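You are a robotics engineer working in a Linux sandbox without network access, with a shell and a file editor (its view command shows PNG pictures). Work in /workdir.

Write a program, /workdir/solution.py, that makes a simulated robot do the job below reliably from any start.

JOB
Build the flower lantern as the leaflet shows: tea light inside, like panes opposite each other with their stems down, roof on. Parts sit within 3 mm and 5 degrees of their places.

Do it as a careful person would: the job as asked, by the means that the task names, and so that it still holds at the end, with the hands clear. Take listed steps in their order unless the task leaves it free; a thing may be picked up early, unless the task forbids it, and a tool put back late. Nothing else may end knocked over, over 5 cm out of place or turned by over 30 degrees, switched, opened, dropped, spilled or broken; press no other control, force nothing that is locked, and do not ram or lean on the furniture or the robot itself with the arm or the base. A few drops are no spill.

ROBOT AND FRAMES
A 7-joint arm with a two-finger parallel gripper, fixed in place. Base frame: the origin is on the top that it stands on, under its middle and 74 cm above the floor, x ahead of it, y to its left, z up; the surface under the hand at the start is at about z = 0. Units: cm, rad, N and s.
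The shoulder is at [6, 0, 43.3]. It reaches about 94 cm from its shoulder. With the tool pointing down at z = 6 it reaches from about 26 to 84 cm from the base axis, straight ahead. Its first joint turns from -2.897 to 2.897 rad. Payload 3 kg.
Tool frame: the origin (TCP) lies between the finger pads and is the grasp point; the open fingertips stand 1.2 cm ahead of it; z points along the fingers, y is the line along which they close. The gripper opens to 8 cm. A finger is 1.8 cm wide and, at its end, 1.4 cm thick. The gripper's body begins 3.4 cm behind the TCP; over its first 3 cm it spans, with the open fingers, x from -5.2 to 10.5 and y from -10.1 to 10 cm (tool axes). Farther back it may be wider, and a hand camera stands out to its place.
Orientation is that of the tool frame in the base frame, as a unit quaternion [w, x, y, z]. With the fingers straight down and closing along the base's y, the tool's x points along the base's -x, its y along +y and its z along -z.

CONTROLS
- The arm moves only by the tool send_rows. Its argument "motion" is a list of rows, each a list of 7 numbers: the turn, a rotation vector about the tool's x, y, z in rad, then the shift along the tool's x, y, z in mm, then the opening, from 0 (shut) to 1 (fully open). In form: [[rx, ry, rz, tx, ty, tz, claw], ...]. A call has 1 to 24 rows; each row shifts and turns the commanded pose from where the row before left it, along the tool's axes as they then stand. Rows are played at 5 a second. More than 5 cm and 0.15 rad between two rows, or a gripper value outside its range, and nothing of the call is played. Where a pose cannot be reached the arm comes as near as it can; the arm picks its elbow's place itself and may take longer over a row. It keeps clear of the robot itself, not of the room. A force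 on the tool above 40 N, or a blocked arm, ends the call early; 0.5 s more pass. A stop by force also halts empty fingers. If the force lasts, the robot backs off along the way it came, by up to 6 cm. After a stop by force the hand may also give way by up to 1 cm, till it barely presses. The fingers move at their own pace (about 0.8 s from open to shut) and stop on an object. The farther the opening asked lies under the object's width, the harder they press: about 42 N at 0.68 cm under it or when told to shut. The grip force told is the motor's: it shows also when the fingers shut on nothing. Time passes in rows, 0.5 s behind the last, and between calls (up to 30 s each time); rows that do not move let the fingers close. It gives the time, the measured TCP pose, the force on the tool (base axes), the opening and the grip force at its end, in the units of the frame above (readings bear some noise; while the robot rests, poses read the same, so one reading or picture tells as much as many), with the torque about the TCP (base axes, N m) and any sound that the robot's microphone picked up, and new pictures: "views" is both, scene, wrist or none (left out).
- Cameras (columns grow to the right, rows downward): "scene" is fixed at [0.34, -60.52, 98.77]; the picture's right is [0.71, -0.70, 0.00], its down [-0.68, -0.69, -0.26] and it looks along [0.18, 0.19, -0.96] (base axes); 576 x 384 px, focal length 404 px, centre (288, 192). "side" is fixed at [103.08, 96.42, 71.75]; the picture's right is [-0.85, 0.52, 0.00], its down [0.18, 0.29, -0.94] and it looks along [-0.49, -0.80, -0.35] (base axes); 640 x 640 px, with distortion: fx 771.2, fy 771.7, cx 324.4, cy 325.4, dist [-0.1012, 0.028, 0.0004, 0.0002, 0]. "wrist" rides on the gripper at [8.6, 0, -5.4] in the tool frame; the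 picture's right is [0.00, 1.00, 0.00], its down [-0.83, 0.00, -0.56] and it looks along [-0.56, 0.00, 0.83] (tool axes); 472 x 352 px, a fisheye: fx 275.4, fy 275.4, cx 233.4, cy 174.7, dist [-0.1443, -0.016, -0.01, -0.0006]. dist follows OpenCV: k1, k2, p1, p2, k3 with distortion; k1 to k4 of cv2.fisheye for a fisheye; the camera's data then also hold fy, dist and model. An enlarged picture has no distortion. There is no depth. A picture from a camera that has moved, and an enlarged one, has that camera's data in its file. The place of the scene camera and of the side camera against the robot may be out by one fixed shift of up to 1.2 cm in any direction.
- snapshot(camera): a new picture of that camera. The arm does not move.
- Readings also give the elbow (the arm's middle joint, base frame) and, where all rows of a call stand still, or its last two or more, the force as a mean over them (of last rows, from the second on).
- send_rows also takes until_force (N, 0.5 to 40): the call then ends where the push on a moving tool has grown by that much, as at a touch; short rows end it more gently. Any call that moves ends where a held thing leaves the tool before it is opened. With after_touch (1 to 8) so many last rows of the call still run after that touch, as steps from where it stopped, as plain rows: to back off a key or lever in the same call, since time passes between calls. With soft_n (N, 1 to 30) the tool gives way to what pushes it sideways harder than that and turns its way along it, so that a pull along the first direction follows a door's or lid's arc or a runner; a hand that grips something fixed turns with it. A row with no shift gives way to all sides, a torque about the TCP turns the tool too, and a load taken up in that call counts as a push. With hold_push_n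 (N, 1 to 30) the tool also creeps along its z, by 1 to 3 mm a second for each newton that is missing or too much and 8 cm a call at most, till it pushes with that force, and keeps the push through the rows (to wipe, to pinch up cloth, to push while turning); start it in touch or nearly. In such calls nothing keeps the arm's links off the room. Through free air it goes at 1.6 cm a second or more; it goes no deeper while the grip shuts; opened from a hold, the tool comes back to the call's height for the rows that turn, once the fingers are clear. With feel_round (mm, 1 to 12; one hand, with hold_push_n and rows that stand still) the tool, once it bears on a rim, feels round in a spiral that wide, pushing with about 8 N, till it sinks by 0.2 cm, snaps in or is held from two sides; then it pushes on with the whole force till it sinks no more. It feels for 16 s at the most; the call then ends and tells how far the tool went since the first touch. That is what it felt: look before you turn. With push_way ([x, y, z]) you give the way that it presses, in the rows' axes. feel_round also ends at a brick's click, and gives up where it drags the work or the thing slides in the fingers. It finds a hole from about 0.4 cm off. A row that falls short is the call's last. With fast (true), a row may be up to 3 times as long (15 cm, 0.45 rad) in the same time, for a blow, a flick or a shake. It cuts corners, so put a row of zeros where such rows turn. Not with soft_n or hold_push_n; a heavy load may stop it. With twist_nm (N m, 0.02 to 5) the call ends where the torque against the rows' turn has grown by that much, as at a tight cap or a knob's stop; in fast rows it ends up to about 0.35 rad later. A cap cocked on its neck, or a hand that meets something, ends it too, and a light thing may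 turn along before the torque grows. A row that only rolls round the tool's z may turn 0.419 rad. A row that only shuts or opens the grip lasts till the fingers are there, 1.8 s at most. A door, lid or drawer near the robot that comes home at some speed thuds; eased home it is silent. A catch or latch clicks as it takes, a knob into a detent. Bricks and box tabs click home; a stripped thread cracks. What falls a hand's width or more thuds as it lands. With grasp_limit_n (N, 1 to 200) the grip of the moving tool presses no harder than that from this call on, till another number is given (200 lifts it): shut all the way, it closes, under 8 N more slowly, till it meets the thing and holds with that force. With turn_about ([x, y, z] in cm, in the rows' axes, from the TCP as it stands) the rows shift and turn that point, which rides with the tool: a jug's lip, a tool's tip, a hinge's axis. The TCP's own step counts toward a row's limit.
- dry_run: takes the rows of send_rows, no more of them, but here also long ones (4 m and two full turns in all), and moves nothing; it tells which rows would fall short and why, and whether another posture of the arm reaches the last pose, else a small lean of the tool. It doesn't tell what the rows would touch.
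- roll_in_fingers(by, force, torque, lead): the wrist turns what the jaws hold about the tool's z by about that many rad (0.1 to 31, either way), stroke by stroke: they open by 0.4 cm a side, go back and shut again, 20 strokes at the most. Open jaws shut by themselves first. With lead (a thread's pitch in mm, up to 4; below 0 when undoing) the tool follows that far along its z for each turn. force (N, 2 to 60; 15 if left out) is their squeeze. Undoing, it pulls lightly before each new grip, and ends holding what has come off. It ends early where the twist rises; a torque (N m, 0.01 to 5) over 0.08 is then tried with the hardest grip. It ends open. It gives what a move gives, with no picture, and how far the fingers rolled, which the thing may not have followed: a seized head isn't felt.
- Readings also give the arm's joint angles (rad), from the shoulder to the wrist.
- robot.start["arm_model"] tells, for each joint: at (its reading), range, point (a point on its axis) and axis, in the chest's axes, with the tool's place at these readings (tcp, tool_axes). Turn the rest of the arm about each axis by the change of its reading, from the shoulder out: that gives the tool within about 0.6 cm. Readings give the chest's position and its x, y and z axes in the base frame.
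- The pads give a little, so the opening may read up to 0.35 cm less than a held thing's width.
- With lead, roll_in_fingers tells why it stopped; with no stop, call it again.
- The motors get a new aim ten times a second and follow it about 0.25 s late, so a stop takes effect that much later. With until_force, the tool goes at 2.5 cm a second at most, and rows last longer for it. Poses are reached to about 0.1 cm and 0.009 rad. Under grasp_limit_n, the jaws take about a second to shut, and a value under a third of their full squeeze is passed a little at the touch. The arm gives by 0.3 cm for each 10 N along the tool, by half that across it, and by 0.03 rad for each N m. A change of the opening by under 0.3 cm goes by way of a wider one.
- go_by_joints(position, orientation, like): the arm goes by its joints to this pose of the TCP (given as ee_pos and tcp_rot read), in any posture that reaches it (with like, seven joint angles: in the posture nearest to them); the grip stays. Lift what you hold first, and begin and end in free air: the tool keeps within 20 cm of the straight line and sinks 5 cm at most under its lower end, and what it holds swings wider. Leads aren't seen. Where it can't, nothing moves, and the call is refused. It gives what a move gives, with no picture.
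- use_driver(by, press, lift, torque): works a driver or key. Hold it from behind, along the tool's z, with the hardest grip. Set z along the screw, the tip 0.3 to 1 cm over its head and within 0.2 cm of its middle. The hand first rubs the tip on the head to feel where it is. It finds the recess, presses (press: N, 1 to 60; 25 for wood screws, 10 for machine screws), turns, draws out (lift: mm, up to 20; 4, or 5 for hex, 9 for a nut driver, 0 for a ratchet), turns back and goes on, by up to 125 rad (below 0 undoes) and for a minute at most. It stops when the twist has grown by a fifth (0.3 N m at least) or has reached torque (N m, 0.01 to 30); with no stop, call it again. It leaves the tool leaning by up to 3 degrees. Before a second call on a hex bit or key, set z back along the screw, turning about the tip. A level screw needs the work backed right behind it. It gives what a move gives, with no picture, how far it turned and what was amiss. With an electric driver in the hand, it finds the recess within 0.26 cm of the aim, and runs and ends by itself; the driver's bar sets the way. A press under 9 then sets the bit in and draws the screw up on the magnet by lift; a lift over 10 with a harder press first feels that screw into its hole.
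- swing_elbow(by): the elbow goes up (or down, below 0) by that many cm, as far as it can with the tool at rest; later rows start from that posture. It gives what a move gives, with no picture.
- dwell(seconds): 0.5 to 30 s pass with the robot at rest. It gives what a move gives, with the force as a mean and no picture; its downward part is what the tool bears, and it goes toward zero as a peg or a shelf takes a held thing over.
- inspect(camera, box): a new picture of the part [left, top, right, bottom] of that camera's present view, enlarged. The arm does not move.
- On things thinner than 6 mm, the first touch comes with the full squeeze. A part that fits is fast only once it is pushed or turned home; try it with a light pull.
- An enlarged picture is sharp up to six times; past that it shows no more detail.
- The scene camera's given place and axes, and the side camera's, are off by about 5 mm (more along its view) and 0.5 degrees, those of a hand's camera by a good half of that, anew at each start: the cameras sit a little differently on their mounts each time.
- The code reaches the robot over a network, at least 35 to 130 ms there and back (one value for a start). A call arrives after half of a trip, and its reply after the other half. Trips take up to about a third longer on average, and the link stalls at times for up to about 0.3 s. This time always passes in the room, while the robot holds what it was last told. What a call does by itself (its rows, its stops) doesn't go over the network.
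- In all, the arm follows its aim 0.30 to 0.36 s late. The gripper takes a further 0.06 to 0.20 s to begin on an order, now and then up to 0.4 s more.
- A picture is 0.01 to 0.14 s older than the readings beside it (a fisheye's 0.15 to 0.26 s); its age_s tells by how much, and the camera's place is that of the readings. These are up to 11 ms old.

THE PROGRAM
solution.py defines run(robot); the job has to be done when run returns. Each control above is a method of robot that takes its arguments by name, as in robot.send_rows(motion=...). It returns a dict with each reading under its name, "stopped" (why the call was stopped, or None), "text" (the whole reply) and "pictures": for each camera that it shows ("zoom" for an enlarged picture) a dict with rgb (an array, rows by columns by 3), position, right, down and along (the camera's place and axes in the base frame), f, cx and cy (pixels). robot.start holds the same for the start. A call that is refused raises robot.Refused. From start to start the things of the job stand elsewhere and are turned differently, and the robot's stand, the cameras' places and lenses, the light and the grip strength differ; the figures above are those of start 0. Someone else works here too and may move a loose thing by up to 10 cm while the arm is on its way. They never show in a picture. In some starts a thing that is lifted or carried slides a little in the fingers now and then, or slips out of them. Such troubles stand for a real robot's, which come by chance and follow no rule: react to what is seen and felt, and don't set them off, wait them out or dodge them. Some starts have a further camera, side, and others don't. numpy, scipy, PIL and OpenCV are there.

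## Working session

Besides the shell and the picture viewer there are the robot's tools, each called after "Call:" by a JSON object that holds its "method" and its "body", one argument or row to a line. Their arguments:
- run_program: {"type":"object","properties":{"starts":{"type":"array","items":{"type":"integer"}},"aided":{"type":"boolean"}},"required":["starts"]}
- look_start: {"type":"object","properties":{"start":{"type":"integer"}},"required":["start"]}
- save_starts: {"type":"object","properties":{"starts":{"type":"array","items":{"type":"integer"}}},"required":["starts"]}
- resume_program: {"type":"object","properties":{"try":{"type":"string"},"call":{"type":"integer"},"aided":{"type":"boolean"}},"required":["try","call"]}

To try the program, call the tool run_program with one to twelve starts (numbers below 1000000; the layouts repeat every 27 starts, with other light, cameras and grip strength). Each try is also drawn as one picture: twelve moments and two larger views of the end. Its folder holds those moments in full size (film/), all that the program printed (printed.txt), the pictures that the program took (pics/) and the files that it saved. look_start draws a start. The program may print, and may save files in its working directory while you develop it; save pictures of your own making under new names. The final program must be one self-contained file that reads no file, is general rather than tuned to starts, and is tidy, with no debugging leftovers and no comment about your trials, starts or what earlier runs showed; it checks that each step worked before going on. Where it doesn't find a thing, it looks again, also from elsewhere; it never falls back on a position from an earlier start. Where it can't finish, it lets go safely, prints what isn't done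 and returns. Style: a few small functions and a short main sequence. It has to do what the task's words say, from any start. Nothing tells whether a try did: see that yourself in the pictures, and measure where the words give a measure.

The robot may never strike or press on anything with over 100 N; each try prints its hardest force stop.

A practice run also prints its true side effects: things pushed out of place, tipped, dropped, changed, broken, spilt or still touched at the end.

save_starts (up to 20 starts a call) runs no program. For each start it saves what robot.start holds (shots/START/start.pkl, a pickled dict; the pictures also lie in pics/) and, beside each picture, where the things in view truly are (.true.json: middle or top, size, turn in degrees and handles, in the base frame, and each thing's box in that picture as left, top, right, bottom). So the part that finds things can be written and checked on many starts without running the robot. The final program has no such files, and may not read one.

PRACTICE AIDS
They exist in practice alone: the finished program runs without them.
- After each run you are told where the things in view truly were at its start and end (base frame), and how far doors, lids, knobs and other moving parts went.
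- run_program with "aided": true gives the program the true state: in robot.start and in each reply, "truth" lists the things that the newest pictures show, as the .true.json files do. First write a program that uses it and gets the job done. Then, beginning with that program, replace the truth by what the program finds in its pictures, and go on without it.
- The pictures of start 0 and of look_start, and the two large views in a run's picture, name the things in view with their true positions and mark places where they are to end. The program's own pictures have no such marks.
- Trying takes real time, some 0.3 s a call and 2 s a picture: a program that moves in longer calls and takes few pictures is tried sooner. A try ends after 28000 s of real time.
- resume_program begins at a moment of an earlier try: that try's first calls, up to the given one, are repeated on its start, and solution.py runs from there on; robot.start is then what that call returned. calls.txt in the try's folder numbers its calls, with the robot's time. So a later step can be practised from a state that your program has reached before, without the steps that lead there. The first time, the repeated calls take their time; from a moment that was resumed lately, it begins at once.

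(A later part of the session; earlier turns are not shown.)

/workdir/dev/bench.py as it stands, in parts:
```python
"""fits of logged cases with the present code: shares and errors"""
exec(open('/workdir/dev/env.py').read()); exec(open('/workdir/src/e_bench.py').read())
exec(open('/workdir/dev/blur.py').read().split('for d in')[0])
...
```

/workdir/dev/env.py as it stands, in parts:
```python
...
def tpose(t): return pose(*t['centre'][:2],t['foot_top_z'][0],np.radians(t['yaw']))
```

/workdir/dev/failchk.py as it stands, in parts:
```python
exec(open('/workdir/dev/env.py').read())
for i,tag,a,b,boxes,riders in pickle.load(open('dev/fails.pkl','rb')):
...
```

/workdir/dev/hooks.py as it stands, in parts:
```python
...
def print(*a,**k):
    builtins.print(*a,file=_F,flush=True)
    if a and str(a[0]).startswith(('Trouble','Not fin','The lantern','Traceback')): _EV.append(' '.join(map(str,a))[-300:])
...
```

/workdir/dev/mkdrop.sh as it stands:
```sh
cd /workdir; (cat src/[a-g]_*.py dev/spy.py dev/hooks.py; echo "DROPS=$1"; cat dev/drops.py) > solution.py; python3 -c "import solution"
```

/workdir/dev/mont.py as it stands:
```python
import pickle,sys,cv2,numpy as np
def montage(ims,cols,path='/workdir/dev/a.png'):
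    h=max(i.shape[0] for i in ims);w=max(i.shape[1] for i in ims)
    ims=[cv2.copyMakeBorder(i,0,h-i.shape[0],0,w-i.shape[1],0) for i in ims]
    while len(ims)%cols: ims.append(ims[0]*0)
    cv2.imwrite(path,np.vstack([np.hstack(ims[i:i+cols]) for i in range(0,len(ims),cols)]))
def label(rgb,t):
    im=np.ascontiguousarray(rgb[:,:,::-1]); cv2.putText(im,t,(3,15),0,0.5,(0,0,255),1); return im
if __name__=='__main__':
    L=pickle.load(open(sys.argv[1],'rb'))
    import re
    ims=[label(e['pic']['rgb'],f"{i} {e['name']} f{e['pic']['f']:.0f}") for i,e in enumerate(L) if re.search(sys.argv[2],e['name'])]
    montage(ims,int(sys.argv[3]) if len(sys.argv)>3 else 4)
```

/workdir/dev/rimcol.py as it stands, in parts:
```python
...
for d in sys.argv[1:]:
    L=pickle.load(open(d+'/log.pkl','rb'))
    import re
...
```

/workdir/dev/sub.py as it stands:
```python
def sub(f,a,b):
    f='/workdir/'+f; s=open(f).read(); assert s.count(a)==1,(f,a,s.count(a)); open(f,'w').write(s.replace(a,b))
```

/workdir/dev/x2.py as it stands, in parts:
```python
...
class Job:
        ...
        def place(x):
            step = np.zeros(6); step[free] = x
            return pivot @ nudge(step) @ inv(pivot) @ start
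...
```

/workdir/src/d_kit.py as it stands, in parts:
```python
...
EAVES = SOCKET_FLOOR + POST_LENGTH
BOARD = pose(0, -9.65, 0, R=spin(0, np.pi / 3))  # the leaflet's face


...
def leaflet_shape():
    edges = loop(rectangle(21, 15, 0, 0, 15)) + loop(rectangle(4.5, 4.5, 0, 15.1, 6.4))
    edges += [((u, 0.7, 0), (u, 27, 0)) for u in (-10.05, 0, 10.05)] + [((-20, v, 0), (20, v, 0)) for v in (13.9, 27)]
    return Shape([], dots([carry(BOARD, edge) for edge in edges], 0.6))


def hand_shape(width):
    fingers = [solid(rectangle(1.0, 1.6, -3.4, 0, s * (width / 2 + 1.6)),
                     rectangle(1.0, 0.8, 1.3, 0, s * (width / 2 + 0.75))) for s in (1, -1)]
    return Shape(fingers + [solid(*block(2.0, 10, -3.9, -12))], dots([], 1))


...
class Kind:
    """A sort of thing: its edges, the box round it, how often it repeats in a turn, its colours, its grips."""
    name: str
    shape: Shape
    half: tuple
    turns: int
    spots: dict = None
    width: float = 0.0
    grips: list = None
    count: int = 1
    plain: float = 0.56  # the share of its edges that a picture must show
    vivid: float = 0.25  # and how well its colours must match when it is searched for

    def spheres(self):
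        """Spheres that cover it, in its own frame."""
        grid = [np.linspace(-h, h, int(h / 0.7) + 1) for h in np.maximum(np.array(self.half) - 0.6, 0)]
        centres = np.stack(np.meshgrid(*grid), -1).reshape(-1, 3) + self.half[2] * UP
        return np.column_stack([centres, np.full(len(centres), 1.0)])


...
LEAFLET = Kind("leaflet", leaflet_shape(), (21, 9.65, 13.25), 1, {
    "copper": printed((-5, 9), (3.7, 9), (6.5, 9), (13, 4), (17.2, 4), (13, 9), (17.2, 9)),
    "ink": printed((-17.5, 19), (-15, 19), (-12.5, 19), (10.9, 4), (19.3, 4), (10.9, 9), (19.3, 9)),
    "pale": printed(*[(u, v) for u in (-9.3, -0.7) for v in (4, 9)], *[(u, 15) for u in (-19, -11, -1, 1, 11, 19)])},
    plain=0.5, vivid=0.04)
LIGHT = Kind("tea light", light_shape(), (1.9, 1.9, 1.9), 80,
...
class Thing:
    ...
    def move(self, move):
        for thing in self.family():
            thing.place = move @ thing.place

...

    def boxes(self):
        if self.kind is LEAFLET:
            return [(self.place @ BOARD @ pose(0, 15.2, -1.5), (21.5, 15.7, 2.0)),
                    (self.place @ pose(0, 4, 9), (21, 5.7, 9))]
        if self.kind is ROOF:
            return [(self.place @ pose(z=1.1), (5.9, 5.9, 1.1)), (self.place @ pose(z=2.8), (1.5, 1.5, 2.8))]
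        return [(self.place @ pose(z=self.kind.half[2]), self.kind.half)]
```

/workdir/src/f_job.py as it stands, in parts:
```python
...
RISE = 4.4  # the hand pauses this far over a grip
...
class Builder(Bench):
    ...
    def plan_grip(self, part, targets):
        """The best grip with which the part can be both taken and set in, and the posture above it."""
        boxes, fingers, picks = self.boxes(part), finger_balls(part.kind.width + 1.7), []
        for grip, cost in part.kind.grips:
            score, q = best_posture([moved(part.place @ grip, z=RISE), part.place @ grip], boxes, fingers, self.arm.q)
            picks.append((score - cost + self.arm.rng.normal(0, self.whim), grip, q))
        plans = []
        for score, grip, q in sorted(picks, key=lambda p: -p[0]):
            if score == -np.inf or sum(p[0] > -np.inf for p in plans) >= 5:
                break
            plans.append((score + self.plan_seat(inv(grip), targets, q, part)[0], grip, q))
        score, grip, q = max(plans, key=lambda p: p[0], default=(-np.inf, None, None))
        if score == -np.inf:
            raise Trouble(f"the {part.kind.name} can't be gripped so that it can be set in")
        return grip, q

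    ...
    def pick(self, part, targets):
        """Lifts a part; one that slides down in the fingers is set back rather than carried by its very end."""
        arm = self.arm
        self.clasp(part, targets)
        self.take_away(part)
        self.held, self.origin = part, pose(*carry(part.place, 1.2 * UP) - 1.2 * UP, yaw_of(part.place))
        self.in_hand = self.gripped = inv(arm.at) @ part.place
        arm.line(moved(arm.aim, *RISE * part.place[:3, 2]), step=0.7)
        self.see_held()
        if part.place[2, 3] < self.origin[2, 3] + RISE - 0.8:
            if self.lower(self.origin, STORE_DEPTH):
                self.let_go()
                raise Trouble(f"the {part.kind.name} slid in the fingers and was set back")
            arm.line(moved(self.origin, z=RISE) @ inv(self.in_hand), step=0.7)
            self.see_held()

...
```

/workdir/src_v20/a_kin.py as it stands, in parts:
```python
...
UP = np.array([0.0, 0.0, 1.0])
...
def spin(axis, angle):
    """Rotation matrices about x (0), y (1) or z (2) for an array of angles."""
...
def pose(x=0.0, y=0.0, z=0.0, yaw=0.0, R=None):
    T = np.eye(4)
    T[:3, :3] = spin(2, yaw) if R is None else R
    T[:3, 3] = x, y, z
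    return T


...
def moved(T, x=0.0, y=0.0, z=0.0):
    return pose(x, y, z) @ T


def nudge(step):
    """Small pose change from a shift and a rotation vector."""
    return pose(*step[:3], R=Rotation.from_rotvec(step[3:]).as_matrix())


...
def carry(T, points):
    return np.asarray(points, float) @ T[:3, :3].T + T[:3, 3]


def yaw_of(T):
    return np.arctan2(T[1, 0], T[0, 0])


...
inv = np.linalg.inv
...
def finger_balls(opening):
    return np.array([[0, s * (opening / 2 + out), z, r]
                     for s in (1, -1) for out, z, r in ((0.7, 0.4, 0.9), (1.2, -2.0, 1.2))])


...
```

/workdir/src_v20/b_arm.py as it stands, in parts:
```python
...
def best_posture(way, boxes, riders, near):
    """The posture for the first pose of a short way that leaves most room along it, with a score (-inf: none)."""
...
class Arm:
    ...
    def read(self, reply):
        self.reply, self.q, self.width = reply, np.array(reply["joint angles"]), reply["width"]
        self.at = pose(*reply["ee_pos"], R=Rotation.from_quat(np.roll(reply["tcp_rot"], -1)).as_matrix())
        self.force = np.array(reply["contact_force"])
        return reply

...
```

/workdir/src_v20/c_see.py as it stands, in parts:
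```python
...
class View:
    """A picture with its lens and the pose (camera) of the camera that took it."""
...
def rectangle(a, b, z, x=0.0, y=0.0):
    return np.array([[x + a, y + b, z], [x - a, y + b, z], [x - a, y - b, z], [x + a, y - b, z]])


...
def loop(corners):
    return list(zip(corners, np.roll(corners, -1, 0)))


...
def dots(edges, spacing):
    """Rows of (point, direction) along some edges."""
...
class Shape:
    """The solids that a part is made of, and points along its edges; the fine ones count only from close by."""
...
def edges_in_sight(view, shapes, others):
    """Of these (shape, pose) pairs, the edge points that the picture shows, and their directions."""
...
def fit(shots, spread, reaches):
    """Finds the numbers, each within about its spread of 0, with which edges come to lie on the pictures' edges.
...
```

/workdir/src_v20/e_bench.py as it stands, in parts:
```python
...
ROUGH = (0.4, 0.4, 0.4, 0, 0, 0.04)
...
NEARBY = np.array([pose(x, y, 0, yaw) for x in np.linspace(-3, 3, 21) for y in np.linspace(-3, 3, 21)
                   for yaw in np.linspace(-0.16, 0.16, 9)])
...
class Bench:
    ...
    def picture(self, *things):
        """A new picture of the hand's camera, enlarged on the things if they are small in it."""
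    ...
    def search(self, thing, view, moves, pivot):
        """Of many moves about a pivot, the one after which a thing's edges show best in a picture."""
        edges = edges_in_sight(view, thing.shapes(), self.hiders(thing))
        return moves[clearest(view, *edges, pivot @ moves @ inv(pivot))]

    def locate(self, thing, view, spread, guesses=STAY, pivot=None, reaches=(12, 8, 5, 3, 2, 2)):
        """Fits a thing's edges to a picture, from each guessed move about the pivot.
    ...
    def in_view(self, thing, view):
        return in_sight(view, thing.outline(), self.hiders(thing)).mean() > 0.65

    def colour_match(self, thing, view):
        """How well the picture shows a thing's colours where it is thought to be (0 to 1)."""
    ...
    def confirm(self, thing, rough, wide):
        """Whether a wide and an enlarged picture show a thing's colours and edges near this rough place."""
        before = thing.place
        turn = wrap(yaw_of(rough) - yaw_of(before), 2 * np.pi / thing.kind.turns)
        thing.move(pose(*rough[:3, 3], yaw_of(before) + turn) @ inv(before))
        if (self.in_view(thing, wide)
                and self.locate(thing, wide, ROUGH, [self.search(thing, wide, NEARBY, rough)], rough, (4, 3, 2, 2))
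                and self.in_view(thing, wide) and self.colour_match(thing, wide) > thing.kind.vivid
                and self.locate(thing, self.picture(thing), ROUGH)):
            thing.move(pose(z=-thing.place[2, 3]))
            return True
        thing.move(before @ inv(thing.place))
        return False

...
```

View /workdir/pics/a1.png

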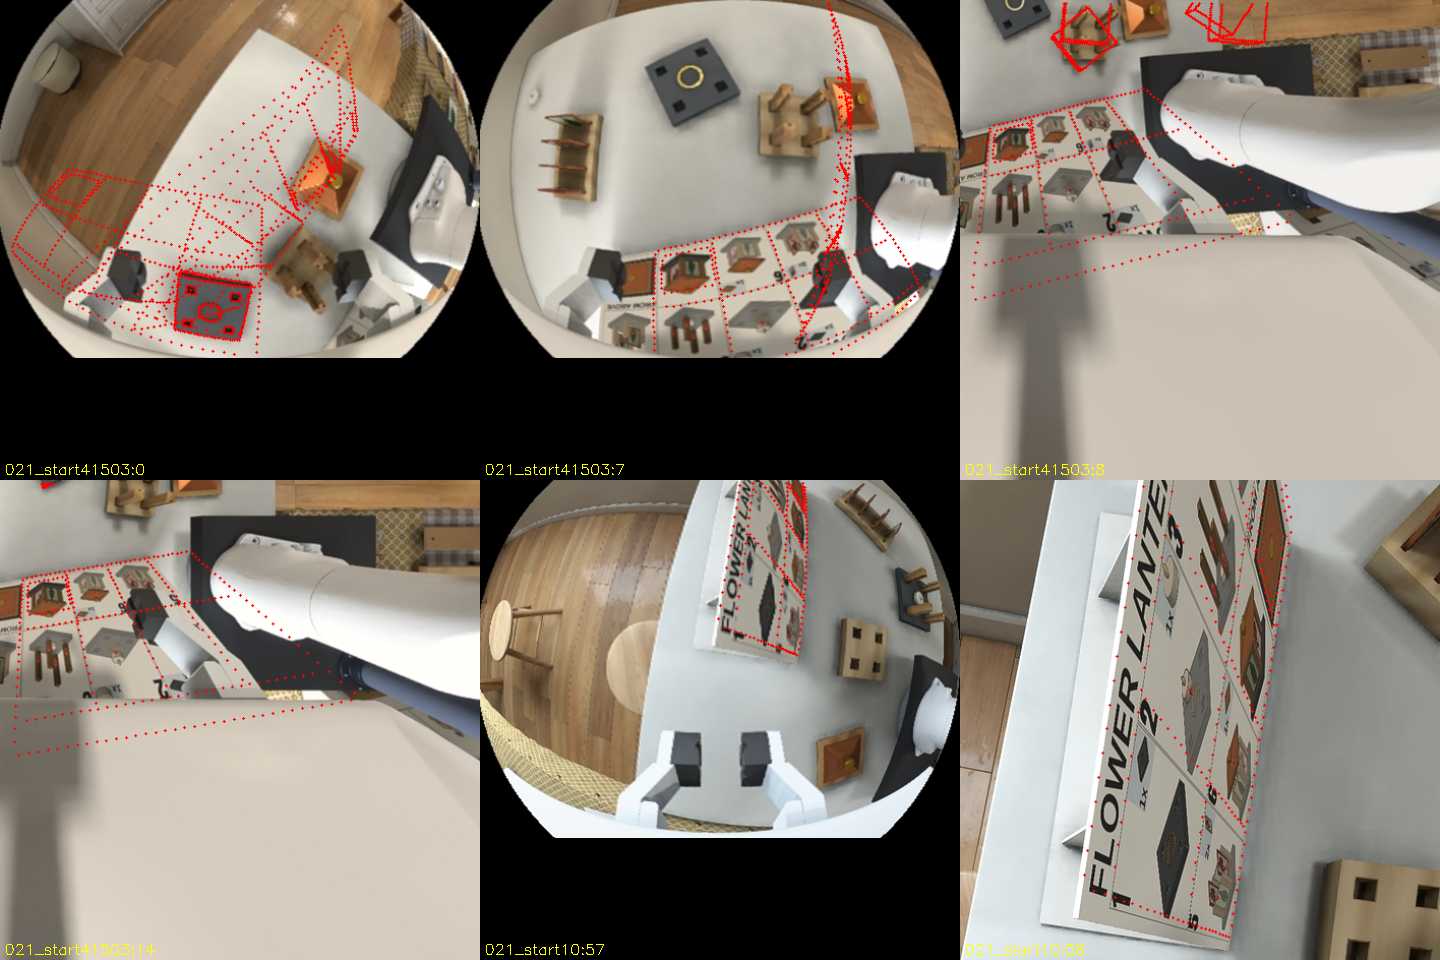

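```bash
cd /workdir && cat dev/env.py; cat > dev/leaf.py <<'EOF'
exec(open('/workdir/dev/env.py').read())
def shape(extra):
    edges = loop(rectangle(21, 15, 0, 0, 15)) + loop(rectangle(4.5, 4.5, 0, 15.1, 6.4))
    edges += [((u, 0.7, 0), (u, 27, 0)) for u in (-10.05, 0, 10.05)+extra] + [((-20, v, 0), (20, v, 0)) for v in (13.9, 27)]
    return Shape([], dots([carry(BOARD, edge) for edge in edges], 0.6))
S={e:shape(e) for e in [(),(-19.6,19.6),(-19.9,19.9),(-20.2,20.2)]}
R={e:[] for e in S}
for d in sorted(glob.glob('/workdir/runs/02[01]_*')):
    L=pickle.load(open(d+'/log.pkl','rb'))
    for e in L[:20]:
        for name,before,after,cam,at in e.get('fits',[]):
            t=[t for t in e['truth'] or [] if 'leaflet' in t['name']]
            if name!='leaflet' or not t or np.allclose(before,after) or e['pic']['f']==L[0]['pic']['f']: continue
            T=tpose(t[0]); T[2,3]=0; v=View(e['pic'],cam)
            for k,s in S.items():
                row=[]
                for dx in (0,-1.4,1.4,-10.05,10.05):
                    P=T@pose(dx); ed=edges_in_sight(v,[(s,P)],[(hand_shape(8),at)])
                    x,sh=fit([(v,*ed,lambda x:P@nudge([x[0],x[1],x[2],0,0,x[3]])@inv(P))],[.4,.4,.4,.04],(12,8,5,3,2,2))
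                    row.append(sh if dx==0 or abs(dx+x[0])>1 else 0)
                R[k].append((row[0],max(row[1:3]),max(row[3:])))
for k,r in R.items():
    r=np.array(r); print(k,len(r),'true',np.sort(r[:,0])[:4].round(2),np.median(r[:,0]).round(2),'near',np.sort(r[:,1])[::-1][:4].round(2),(r[:,1]>0).sum(),'col',np.sort(r[:,2])[::-1][:4].round(2))
EOF
python3 dev/leaf.py
```

```text
import sys,pickle,json,glob; sys.path.insert(0,'/workdir/dev')
for _f in ('a_kin','b_arm','c_see','d_kit'): exec(open(f'/workdir/src/{_f}.py').read())
from lib import start,truth
from mont import montage,label
np.set_printoptions(precision=2,suppress=True,linewidth=200)
def tpose(t): return pose(*t['centre'][:2],t['foot_top_z'][0],np.radians(t['yaw']))
() 43 true [0.66 0.7  0.71 0.72] 0.84 near [0.66 0.58 0.55 0.52] 6 col [0.76 0.74 0.74 0.72]
(-19.6, 19.6) 43 true [0.65 0.67 0.67 0.68] 0.78 near [0.65 0.62 0.6  0.58] 13 col [0.77 0.73 0.73 0.71]
(-19.9, 19.9) 43 true [0.65 0.66 0.67 0.71] 0.8 near [0.62 0.62 0.59 0.59] 10 col [0.76 0.73 0.73 0.73]
(-20.2, 20.2) 43 true [0.65 0.66 0.67 0.68] 0.79 near [0.63 0.58 0.56 0.55] 8 col [0.78 0.75 0.74 0.74]
```

```bash
cd /workdir && cat > dev/leaf.py <<'EOF'
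exec(open('/workdir/dev/env.py').read())
import multiprocessing as mp
s=LEAFLET.shape
def one(d):
    L=pickle.load(open(d+'/log.pkl','rb')); R=[]
    for i,e in enumerate(L[:20]):
        for name,before,after,cam,at in e.get('fits',[])[:30]:
            t=[t for t in e['truth'] or [] if 'leaflet' in t['name']]
            if name!='leaflet' or not t or np.allclose(before,after) or e['pic']['f']!=L[0]['pic']['f']: continue
            T=tpose(t[0]); T[2,3]=0; v=View(e['pic'],cam); row=[]
            for dx in (0,-10.05,10.05):
                P=T@pose(dx); ed=edges_in_sight(v,[(s,P)],[(hand_shape(8),at)])
                x,sh=fit([(v,*ed,lambda x:P@nudge([x[0],x[1],x[2],0,0,x[3]])@inv(P))],[.4,.4,.4,.04],(4,3,2,2))
                row+=[sh,len(ed[0])/len(s.points)]
            R.append(row); break
    return R
R=np.array(sum(mp.Pool().map(one,sorted(glob.glob('/workdir/runs/02[01]_*')+glob.glob('/workdir/runs/01[789]_*'))),[]))
gap=R[:,0]-np.maximum(R[:,2],R[:,4]); print(len(R)); print(R[np.argsort(gap)[:12]]); print(np.sort(gap)[:20])
EOF
python3 dev/leaf.py
```

```text
92
[[1.   0.92 0.77 0.94 1.   0.72]
 [0.75 0.58 0.51 0.67 0.71 0.47]
 [0.7  0.8  0.64 0.78 0.52 0.76]
 [0.7  0.82 0.61 0.69 0.4  0.91]
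 [0.59 0.98 0.47 0.91 0.36 0.99]
 [0.59 0.98 0.46 0.91 0.38 0.99]
 [0.7  0.89 0.57 0.81 0.47 0.95]
 [0.83 0.92 0.7  0.74 0.51 1.  ]
 [0.79 0.96 0.65 0.94 0.51 1.  ]
 [0.83 1.   0.68 1.   0.51 1.  ]
 [0.71 0.89 0.52 0.96 0.56 0.7 ]
 [0.79 0.53 0.53 0.69 0.64 0.4 ]]
[0.   0.04 0.06 0.09 0.12 0.13 0.13 0.14 0.14 0.14 0.15 0.16 0.16 0.16 0.16 0.16 0.17 0.17 0.17 0.17]
```

```bash
cd /workdir && python3 - <<'EOF'
import sys; sys.path.insert(0,'dev')
from sub import sub
sub('src/d_kit.py','''    vivid: float = 0.25  # and how well its colours must match when it is searched for
''','''    vivid: float = 0.25  # and how well its colours must match when it is searched for
    echoes: tuple = (pose(),)  # moves after which it looks much the same
''')
sub('src/d_kit.py','plain=0.5, vivid=0.04)','plain=0.58, vivid=0.04, echoes=(pose(), pose(-COLUMN_PITCH), pose(COLUMN_PITCH)))')
sub('src/d_kit.py','''BOARD = pose(0, -9.65, 0, R=spin(0, np.pi / 3))  # the leaflet's face
''','''BOARD, COLUMN_PITCH = pose(0, -9.65, 0, R=spin(0, np.pi / 3)), 10.05  # the leaflet's face, and the grid printed on it
''')
sub('src/d_kit.py','''    edges += [((u, 0.7, 0), (u, 27, 0)) for u in (-10.05, 0, 10.05)] + [((-20, v, 0), (20, v, 0)) for v in (13.9, 27)]
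''','''    edges += [((u, 0.7, 0), (u, 27, 0)) for u in (-COLUMN_PITCH, 0, COLUMN_PITCH)]
    edges += [((-20, v, 0), (20, v, 0)) for v in (13.9, 27)]
''')
sub('src/e_bench.py','''        if (self.in_view(thing, wide)
                and self.locate(thing, wide, ROUGH, [self.search(thing, wide, NEARBY, rough)], rough, (4, 3, 2, 2))
                and self.in_view(thing, wide) and self.colour_match(thing, wide) > thing.kind.vivid
                and self.locate(thing, self.picture(thing), ROUGH)):
            thing.move(pose(z=-thing.place[2, 3]))
            return True
''','''        if self.in_view(thing, wide):
            guesses = self.search(thing, wide, NEARBY, rough) @ thing.kind.echoes
            if (self.locate(thing, wide, ROUGH, guesses, rough, (4, 3, 2, 2))
                    and self.in_view(thing, wide) and self.colour_match(thing, wide) > thing.kind.vivid
                    and self.locate(thing, self.picture(thing), ROUGH)):
                thing.move(pose(z=-thing.place[2, 3]))
                return True
''')
sub('src/d_kit.py','''    def boxes(self):
        if self.kind is LEAFLET:''','''    def upright(self):
        """Its place without the lean that a loose hole or slot allows."""
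        return pose(*carry(self.place, 1.2 * UP) - 1.2 * UP, yaw_of(self.place))

    def boxes(self):
        if self.kind is LEAFLET:''')
sub('src/d_kit.py','return [(self.place @ pose(z=self.kind.half[2]), self.kind.half)]','return [(self.upright() @ pose(z=self.kind.half[2]), self.kind.half)]')
sub('src/f_job.py','''        self.held, self.origin = part, pose(*carry(part.place, 1.2 * UP) - 1.2 * UP, yaw_of(part.place))
''','''        self.held, self.origin = part, part.upright()
''')
sub('src/f_job.py','''        boxes, fingers, picks = self.boxes(part), finger_balls(part.kind.width + 1.7), []
        for grip, cost in part.kind.grips:
            score, q = best_posture([moved(part.place @ grip, z=RISE), part.place @ grip], boxes, fingers, self.arm.q)
''','''        boxes, fingers, place, picks = self.boxes(part), finger_balls(part.kind.width + 1.7), part.upright(), []
        for grip, cost in part.kind.grips:
            score, q = best_posture([moved(place @ grip, z=RISE), place @ grip], boxes, fingers, self.arm.q)
''')
EOF
sh dev/mk.sh; awk 'length>120' src/*.py; cat runs/021_start10/calls.txt | sed -n '150,200p' | cut -c1-120 | head -5; grep -n 'Trouble: the fern pane slid' -B3 runs/021_start10/log.txt | cut -c1-150
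```

```text
150 219.6 s go_by_joints
151 221.5 s go_by_joints
152 223.0 s go_by_joints
153 224.1 s dwell
154 224.2 s inspect
281-LOWER True fern pane [ 0.03 -0.03 -0.03] yaw -0.1 up [0.001 0.   ]
282-   207 send 306.3 [27.49, -47.37, 10.38] F [-0.  -0.1  0.1] T [0.01, 0.01, -0.04] w 1.6 0.1  
283-   208 send 308.4 [27.42, -47.27, 15.41] F [-0.8  0.8  0.1] T [0.0, 0.0, -0.02] w 1.6 0.1  
284:Trouble: the fern pane slid in the fingers and was set back
```

```bash
cd /workdir && sh dev/mkdrop.sh "[('pane',2,'lift'),('pane',4,'lift'),('post',2,'lift')]" && (timeout 560 python3 dev/dry.py 1 2>&1 | tail -5)
```

```text
fails []
len mean 50.2 q99 120.9 max 202.5; cpu mean 0.18 max 3.6
outreach {0: 82, 1: 80, 2: 80, 3: 86, 4: 95, 5: 74, 6: 80, 7: 75, 8: 79, 9: 72, 10: 69, 11: 72, 12: 74, 13: 69, 14: 86, 15: 75, 16: 88, 17: 72, 18: 82, 19: 84, 20: 89, 21: 81, 22: 81, 23: 75, 24: 84, 25: 89, 26: 78}
```

Call:
{"method": "run_program", "body": {
  "starts": [10,41503,55090,55103,55107,55116],
  "aided": true
}}

```text
start 10: the program ran to its end; ended at 658 s after 454 calls; force stops 0; side effects: none; picture: runs/022_start10/film.png
truly, at the start (base frame, cm): slate lantern base middle [9.8, -28.1, 1.6], turned 4.0 degrees; battery tea light middle [27.9, -27.6, 1.9], turned 74.0 degrees; grooved post middle [24.2, -8.5, 7.2], turned -86.0 degrees; grooved post middle [30.1, -8.1, 7.2], turned 4.0 degrees; grooved post middle [24.6, -14.5, 7.2], turned 4.0 degrees; grooved post middle [30.6, -14.1, 7.2], turned 94.0 degrees; fern pane middle [20.1, -42.6, 6.1], turned -123.0 degrees; daisy pane middle [23.8, -45.0, 6.1], turned -123.0 degrees; fern pane middle [27.5, -47.4, 6.1], turned -123.0 degrees; daisy pane middle [31.1, -49.8, 6.1], turned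 -123.0 degrees; lantern roof middle [26.3, 11.6, 2.8], turned -70.0 degrees; pane holder middle [25.6, -46.2, 1.5], turned -123.0 degrees
truly, at the end (base frame, cm): slate lantern base middle [9.8, -28.1, 1.6], turned 4.0 degrees; battery tea light middle [9.8, -28.2, 4.5], turned 106.0 degrees; grooved post middle [13.7, -23.6, 7.1], turned -176.0 degrees; grooved post middle [5.3, -24.2, 7.1], turned -86.0 degrees; grooved post middle [14.2, -32.0, 7.1], turned 94.0 degrees; grooved post middle [5.9, -32.6, 7.1], turned 4.0 degrees; fern pane middle [9.5, -23.9, 7.9], turned 4.0 degrees; daisy pane middle [5.6, -28.3, 7.9], turned 94.0 degrees; fern pane middle [10.0, -32.2, 7.9], turned -176.0 degrees; daisy pane middle [13.9, -27.8, 7.9], turned -86.0 degrees; lantern roof middle [9.8, -28.2, 15.1], turned -86.0 degrees; pane holder middle [25.6, -46.2, 1.5], turned -123.0 degrees; post holder middle [27.4, -11.3, 1.5], turned -86.0 degrees
Trouble forced drop lift post [30.  -8.2 15.6]
Trouble: the post has slipped out
Trouble forced drop lift fern pane [ 20.2 -42.6  14.7]
Trouble: the fern pane has slipped out
Trouble: the fern pane's seat can't be reached
Trouble: the fern pane's seat can't be reached
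Trouble: the fern pane's seat can't be reached
Trouble forced drop lift daisy pane [ 31.2 -49.8  14.7]
Trouble: the daisy pane has slipped out
The lantern is built.

start 41503: the program ran to its end; ended at 624 s after 449 calls; force stops 0; side effects: none; picture: runs/022_start41503/film.png
truly, at the start (base frame, cm): slate lantern base middle [42.6, -29.6, 1.6], turned -67.0 degrees; battery tea light middle [83.4, -34.6, 1.9], turned -19.0 degrees; grooved post middle [22.0, -22.1, 7.2], turned -6.0 degrees; grooved post middle [22.6, -16.1, 7.2], turned 84.0 degrees; grooved post middle [27.9, -22.7, 7.2], turned 84.0 degrees; grooved post middle [28.6, -16.8, 7.2], turned 174.0 degrees; fern pane middle [66.1, -23.7, 6.1], turned -8.0 degrees; daisy pane middle [66.7, -19.4, 6.1], turned -8.0 degrees; fern pane middle [67.3, -15.0, 6.1], turned -8.0 degrees; daisy pane middle [68.0, -10.7, 6.1], turned -8.0 degrees; lantern roof middle [9.4, -24.3, 2.8], turned 4.0 degrees; post holder middle [25.3, -19.4, 1.5], turned -6.0 degrees
truly, at the end (base frame, cm): slate lantern base middle [42.6, -29.6, 1.6], turned -67.0 degrees; battery tea light middle [42.6, -29.6, 4.5], turned 59.0 degrees; grooved post middle [44.8, -24.1, 7.1], turned -157.0 degrees; grooved post middle [37.1, -27.3, 7.1], turned -67.0 degrees; grooved post middle [48.1, -31.8, 7.1], turned 113.0 degrees; grooved post middle [40.3, -35.1, 7.1], turned 21.0 degrees; fern pane middle [44.2, -33.5, 7.9], turned 22.0 degrees; daisy pane middle [46.5, -28.0, 7.9], turned -68.0 degrees; fern pane middle [41.0, -25.7, 7.9], turned -157.0 degrees; daisy pane middle [38.7, -31.1, 7.9], turned -67.0 degrees; lantern roof middle [42.6, -29.6, 15.1], turned -67.0 degrees;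 post holder middle [25.3, -19.4, 1.5], turned -6.0 degrees; pane holder middle [67.1, -17.1, 1.5], turned -8.0 degrees; lantern leaflet middle [39.6, 9.6, 13.3], turned 9.0 degrees
Trouble: the leaflet isn't to be seen
Trouble forced drop lift post [ 28.6 -16.7  15.6]
Trouble: the post has slipped out
Trouble forced drop lift fern pane [ 67.4 -14.9  13.7]
Trouble: the fern pane has slipped out
Trouble forced drop lift daisy pane [ 66.7 -19.4  13.7]
Trouble: the daisy pane has slipped out
The lantern is built.

start 55090: the program ran to its end; ended at 638 s after 453 calls; force stops 0; side effects: none; picture: runs/022_start55090/film.png
truly, at the start (base frame, cm): slate lantern base middle [9.8, -28.1, 1.6], turned 4.0 degrees; battery tea light middle [27.9, -27.6, 1.9], turned 74.0 degrees; grooved post middle [24.2, -8.5, 7.2], turned -86.0 degrees; grooved post middle [30.1, -8.1, 7.2], turned 4.0 degrees; grooved post middle [24.6, -14.5, 7.2], turned 4.0 degrees; grooved post middle [30.6, -14.0, 7.2], turned 94.0 degrees; fern pane middle [20.1, -42.6, 6.1], turned -123.0 degrees; daisy pane middle [23.8, -45.0, 6.1], turned -123.0 degrees; fern pane middle [27.5, -47.4, 6.1], turned -123.0 degrees; daisy pane middle [31.2, -49.8, 6.1], turned -123.0 degrees; lantern roof middle [26.3, 11.6, 2.8], turned -70.0 degrees; pane holder middle [25.6, -46.2, 1.5], turned -123.0 degrees
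truly, at the end (base frame, cm): slate lantern base middle [9.8, -28.1, 1.6], turned 4.0 degrees; battery tea light middle [9.7, -28.1, 4.5], turned 83.0 degrees; grooved post middle [14.3, -32.0, 7.1], turned 94.0 degrees; grooved post middle [5.3, -24.1, 7.1], turned -86.0 degrees; grooved post middle [5.9, -32.5, 7.1], turned 4.0 degrees; grooved post middle [13.7, -23.6, 7.1], turned -176.0 degrees; fern pane middle [9.5, -23.8, 7.9], turned 4.0 degrees; daisy pane middle [5.6, -28.3, 7.9], turned -86.0 degrees; fern pane middle [10.1, -32.3, 7.9], turned -176.0 degrees; daisy pane middle [14.0, -27.9, 7.9], turned 94.0 degrees; lantern roof middle [9.8, -28.1, 15.1], turned -176.0 degrees; pane holder middle [25.7, -46.2, 1.5], turned -123.0 degrees; post holder middle [27.4, -11.3, 1.5], turned -86.0 degrees
Trouble: the leaflet isn't to be seen
Trouble forced drop lift post [30.1 -8.1 15.6]
Trouble: the post has slipped out
Trouble forced drop lift fern pane [ 20.1 -42.6  14.7]
Trouble: the fern pane has slipped out
Trouble forced drop lift daisy pane [ 31.2 -49.7  14.7]
Trouble: the daisy pane has slipped out
The lantern is built.

start 55103: the program ran to its end; ended at 569 s after 397 calls; force stops 0; side effects: none; picture: runs/022_start55103/film.png
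truly, at the start (base frame, cm): slate lantern base middle [37.8, -11.7, 1.6], turned 119.0 degrees; battery tea light middle [42.5, -32.3, 1.9], turned 79.0 degrees; grooved post middle [15.6, -22.4, 7.2], turned 3.0 degrees; grooved post middle [15.3, -16.4, 7.2], turned 93.0 degrees; grooved post middle [21.6, -22.1, 7.2], turned 93.0 degrees; grooved post middle [21.3, -16.1, 7.2], turned -177.0 degrees; fern pane middle [60.9, -18.2, 6.1], turned 7.0 degrees; daisy pane middle [60.3, -13.8, 6.1], turned 7.0 degrees; fern pane middle [59.8, -9.5, 6.1], turned 7.0 degrees; daisy pane middle [59.2, -5.1, 6.1], turned 7.0 degrees; lantern roof middle [2.6, -23.7, 2.8], turned -28.0 degrees; post holder middle [18.5, -19.2, 1.5], turned 3.0 degrees; pane holder middle [60.0, -11.7, 1.5], turned 7.0 degrees
truly, at the end (base frame, cm): slate lantern base middle [37.8, -11.7, 1.6], turned 119.0 degrees; battery tea light middle [37.8, -11.7, 4.5], turned 166.0 degrees; grooved post middle [32.1, -10.1, 7.1], turned -60.0 degrees; grooved post middle [39.4, -6.0, 7.1], turned -151.0 degrees; grooved post middle [43.5, -13.3, 7.1], turned 119.0 degrees; grooved post middle [36.2, -17.4, 7.1], turned 29.0 degrees; fern pane middle [39.9, -15.4, 7.9], turned 30.0 degrees; daisy pane middle [41.5, -9.6, 7.9], turned -61.0 degrees; fern pane middle [35.8, -8.0, 7.9], turned -151.0 degrees; daisy pane middle [34.2, -13.8, 7.9], turned 119.0 degrees; lantern roof middle [37.8, -11.8, 15.1], turned -150.0 degrees; post holder middle [18.5, -19.2, 1.5], turned 3.0 degrees; pane holder middle [60.0, -11.7, 1.5], turned 7.0 degrees; lantern leaflet middle [47.0, 17.8, 13.3], turned 4.0 degrees
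Trouble forced drop lift post [ 15.6 -22.4  15.6]
Trouble: the post has slipped out
Trouble forced drop lift fern pane [59.8 -9.5 13.7]
Trouble: the fern pane has slipped out
Trouble forced drop lift daisy pane [ 60.3 -13.8  13.7]
Trouble: the daisy pane has slipped out
The lantern is built.

start 55107: the program ran to its end; ended at 676 s after 474 calls; force stops 0; side effects: none; picture: runs/022_start55107/film.png
truly, at the start (base frame, cm): slate lantern base middle [20.1, -41.1, 1.6], turned -77.0 degrees; battery tea light middle [33.1, -41.4, 1.9], turned 162.0 degrees; grooved post middle [24.4, -19.2, 7.2], turned -100.0 degrees; grooved post middle [30.4, -20.3, 7.2], turned -10.0 degrees; grooved post middle [23.4, -25.1, 7.2], turned -10.0 degrees; grooved post middle [29.3, -26.2, 7.2], turned 80.0 degrees; fern pane middle [22.0, -65.1, 6.1], turned -76.0 degrees; daisy pane middle [26.2, -64.0, 6.1], turned -76.0 degrees; fern pane middle [30.5, -62.9, 6.1], turned -76.0 degrees; daisy pane middle [34.8, -61.8, 6.1], turned -76.0 degrees; lantern roof middle [25.3, -3.8, 2.8], turned -67.0 degrees; post holder middle [26.9, -22.7, 1.5], turned -100.0 degrees; pane holder middle [28.4, -63.5, 1.5], turned -76.0 degrees
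truly, at the end (base frame, cm): slate lantern base middle [20.1, -41.1, 1.6], turned -77.0 degrees; battery tea light middle [20.1, -41.1, 4.5], turned 129.0 degrees; grooved post middle [23.2, -36.1, 7.1], turned -167.0 degrees; grooved post middle [17.0, -46.2, 7.1], turned 13.0 degrees; grooved post middle [15.1, -38.0, 7.1], turned -75.0 degrees; grooved post middle [25.1, -44.3, 7.1], turned 103.0 degrees; fern pane middle [19.1, -37.0, 7.9], turned 13.0 degrees; daisy pane middle [16.1, -42.1, 7.9], turned -77.0 degrees; fern pane middle [21.1, -45.2, 7.9], turned 13.0 degrees; daisy pane middle [24.2, -40.3, 7.9], turned 103.0 degrees; lantern roof middle [20.0, -41.1, 15.1], turned 103.0 degrees; post holder middle [26.9, -22.7, 1.5], turned -100.0 degrees; pane holder middle [28.4, -63.5, 1.5], turned -76.0 degrees; lantern leaflet middle [54.0, -40.2, 13.3], turned -84.0 degrees
Trouble forced drop lift post [ 30.3 -20.2  15.6]
Trouble: the post has slipped out
Trouble: the post has slipped out
Trouble forced drop lift fern pane [ 22.  -65.1  13.7]
Trouble: the fern pane has slipped out
Trouble: the fern pane slid in the fingers and was set back
Trouble: the fern pane has slipped out
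Trouble forced drop lift daisy pane [ 34.8 -61.8  13.7]
Trouble: the daisy pane has slipped out
The lantern is built.

start 55116: the program ran to its end; ended at 625 s after 427 calls; force stops 0; side effects: none; picture: runs/022_start55116/film.png
truly, at the start (base frame, cm): slate lantern base middle [44.6, -35.7, 1.6], turned -166.0 degrees; battery tea light middle [36.8, -6.0, 1.9], turned -24.0 degrees; grooved post middle [18.5, -16.8, 7.2], turned -3.0 degrees; grooved post middle [18.8, -10.8, 7.2], turned 87.0 degrees; grooved post middle [24.5, -17.1, 7.2], turned 87.0 degrees; grooved post middle [24.8, -11.1, 7.2], turned 177.0 degrees; fern pane middle [59.6, -18.2, 6.1], turned 8.0 degrees; daisy pane middle [59.1, -13.9, 6.1], turned 8.0 degrees; fern pane middle [58.5, -9.5, 6.1], turned 8.0 degrees; daisy pane middle [57.9, -5.2, 6.1], turned 8.0 degrees; lantern roof middle [5.8, -24.0, 2.8], turned -4.0 degrees; post holder middle [21.7, -13.9, 1.5], turned -3.0 degrees
truly, at the end (base frame, cm): slate lantern base middle [44.6, -35.7, 1.6], turned -166.0 degrees; battery tea light middle [44.6, -35.6, 4.5], turned -130.0 degrees; grooved post middle [49.7, -38.7, 7.1], turned 103.0 degrees; grooved post middle [47.8, -30.6, 7.1], turned -166.0 degrees; grooved post middle [41.5, -40.7, 7.1], turned 14.0 degrees; grooved post middle [39.6, -32.6, 7.1], turned -76.0 degrees; fern pane middle [45.6, -39.7, 7.9], turned 14.0 degrees; daisy pane middle [48.8, -34.7, 7.9], turned -76.0 degrees; fern pane middle [43.7, -31.6, 7.9], turned 13.0 degrees; daisy pane middle [40.5, -36.6, 7.9], turned -77.0 degrees; lantern roof middle [44.6, -35.6, 15.1], turned -166.0 degrees; pane holder middle [58.8, -11.7, 1.5], turned 8.0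 degrees; post holder middle [21.7, -13.9, 1.5], turned -3.0 degrees
Trouble forced drop lift post [ 24.8 -11.   15.7]
Trouble: the post has slipped out
Trouble forced drop lift fern pane [58.6 -9.7 13.7]
Trouble: the fern pane has slipped out
Trouble forced drop lift daisy pane [ 59.  -14.   13.7]
Trouble: the daisy pane has slipped out
The lantern is built.
```

```bash
cd /workdir && for r in 022_start41503 022_start55090; do echo == $r; sed -n '1,/^Trouble forced/p' runs/$r/log.txt | grep -E 'leaflet|SURVEY' | awk '{print}' | grep -vE 'NO 0\.[0-3]' | cut -c1-170 | head -30; done
```

```text
== 022_start41503
LOC confirm leaflet ok 0.82 pic [8] f275 [39.2  9.7 13.5] d [ 9.83 -0.21  0.21] [ 0.     0.    -0.044] ERR [-0.42  0.14  0.16] yaw -0.1 tilt 0
LOC confirm leaflet NO 0.54 pic [13] f275 [20.5 -3.  13.2] d [ 0. -0.  0.] [ 0.  0. -0.] ERR [-19.1  -12.6   -0.05] yaw -94.0 tilt 0
Trouble: the leaflet isn't to be seen
LOC confirm leaflet ok 0.75 pic [21] f275 [39.3  9.8 13.3] d [0.32 0.2  0.1 ] [ 0.     0.    -0.046] ERR [-0.33  0.15  0.05] yaw -0.2 tilt 0
COLOUR_MATCH leaflet 0.33 0.75 ERR [-0.33  0.15  0.05] yaw -0.2 tilt 0
LOC confirm leaflet ok 0.82 pic [22] f184 [39.2  9.8 13.3] d [-0.08  0.04 -0.02] [0.    0.    0.001] ERR [-0.41  0.19  0.03] yaw -0.2 tilt 0
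SURVEY missing []
SURVEY missing []
== 022_start55090
LOC confirm leaflet ok 0.71 pic [6] f275 [ 52.4 -26.6  13.6] d [ 0.6  -0.14  0.38] [ 0.    0.   -0.04] ERR [ 0.31 -0.31  0.33] yaw -0.3 tilt 0
COLOUR_MATCH leaflet 0.01 0.71 ERR [ 0.31 -0.31  0.33] yaw -0.3 tilt 0
LOC confirm leaflet NO 0.40 pic [8] f275 [ 52.5 -27.   13.2] d [-0.  0.  0.] [ 0.  0. -0.] ERR [ 0.4  -0.7  -0.05] yaw 2.0 tilt 0
LOC confirm leaflet NO 0.44 pic [12] f275 [ 52.5 -36.5  13.2] d [-0.  0.  0.] [ 0.  0. -0.] ERR [  0.4  -10.2   -0.05] yaw 2.0 tilt 0
Trouble: the leaflet isn't to be seen
LOC confirm leaflet ok 0.60 pic [15] f275 [ 52.6 -27.   13.2] d [ 0.55  0.07 -0.01] [ 0.     0.    -0.038] ERR [ 0.52 -0.74 -0.06] yaw -0.2 tilt 0
COLOUR_MATCH leaflet 0.35 0.60 ERR [ 0.52 -0.74 -0.06] yaw -0.2 tilt 0
LOC confirm leaflet ok 0.62 pic [20] f110 [ 52.6 -26.9  13.3] d [-0.12 -0.02  0.06] [ 0.     0.    -0.002] ERR [ 0.49 -0.62 -0.01] yaw -0.3 tilt 0
SURVEY missing ['roof']
LOC confirm leaflet ok 0.65 pic [24] f275 [ 52.3 -26.6  13.3] d [-0.37 -0.29  0.03] [ 0.  0. -0.] ERR [ 0.19 -0.26 -0.02] yaw -0.3 tilt 0
COLOUR_MATCH leaflet 0.28 0.65 ERR [ 0.19 -0.26 -0.02] yaw -0.3 tilt 0
LOC confirm leaflet ok 0.65 pic [25] f110 [ 52.3 -26.4  13.5] d [-0.14 -0.    0.24] [0.    0.    0.006] ERR [ 0.18 -0.12  0.22] yaw 0.0 tilt 0
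LOC confirm leaflet ok 0.79 pic [30] f275 [ 52.2 -26.4  13.5] d [ 0.   -0.08  0.2 ] [ 0.     0.    -0.006] ERR [ 0.1  -0.13  0.15] yaw -0.4 tilt 0
COLOUR_MATCH leaflet 0.18 0.79 ERR [ 0.1  -0.13  0.15] yaw -0.4 tilt 0
LOC confirm leaflet ok 0.81 pic [31] f288 [ 52.2 -26.3  13.6] d [-0.09 -0.03  0.18] [0.    0.    0.002] ERR [ 0.07 -0.04  0.33] yaw -0.2 tilt 0
LOC confirm leaflet NO 0.50 pic [32] f275 [ 52.2 -26.3  13.2] d [-0.  0.  0.] [ 0.  0. -0.] ERR [ 0.07 -0.04 -0.05] yaw -0.2 tilt 0
SURVEY missing []
```

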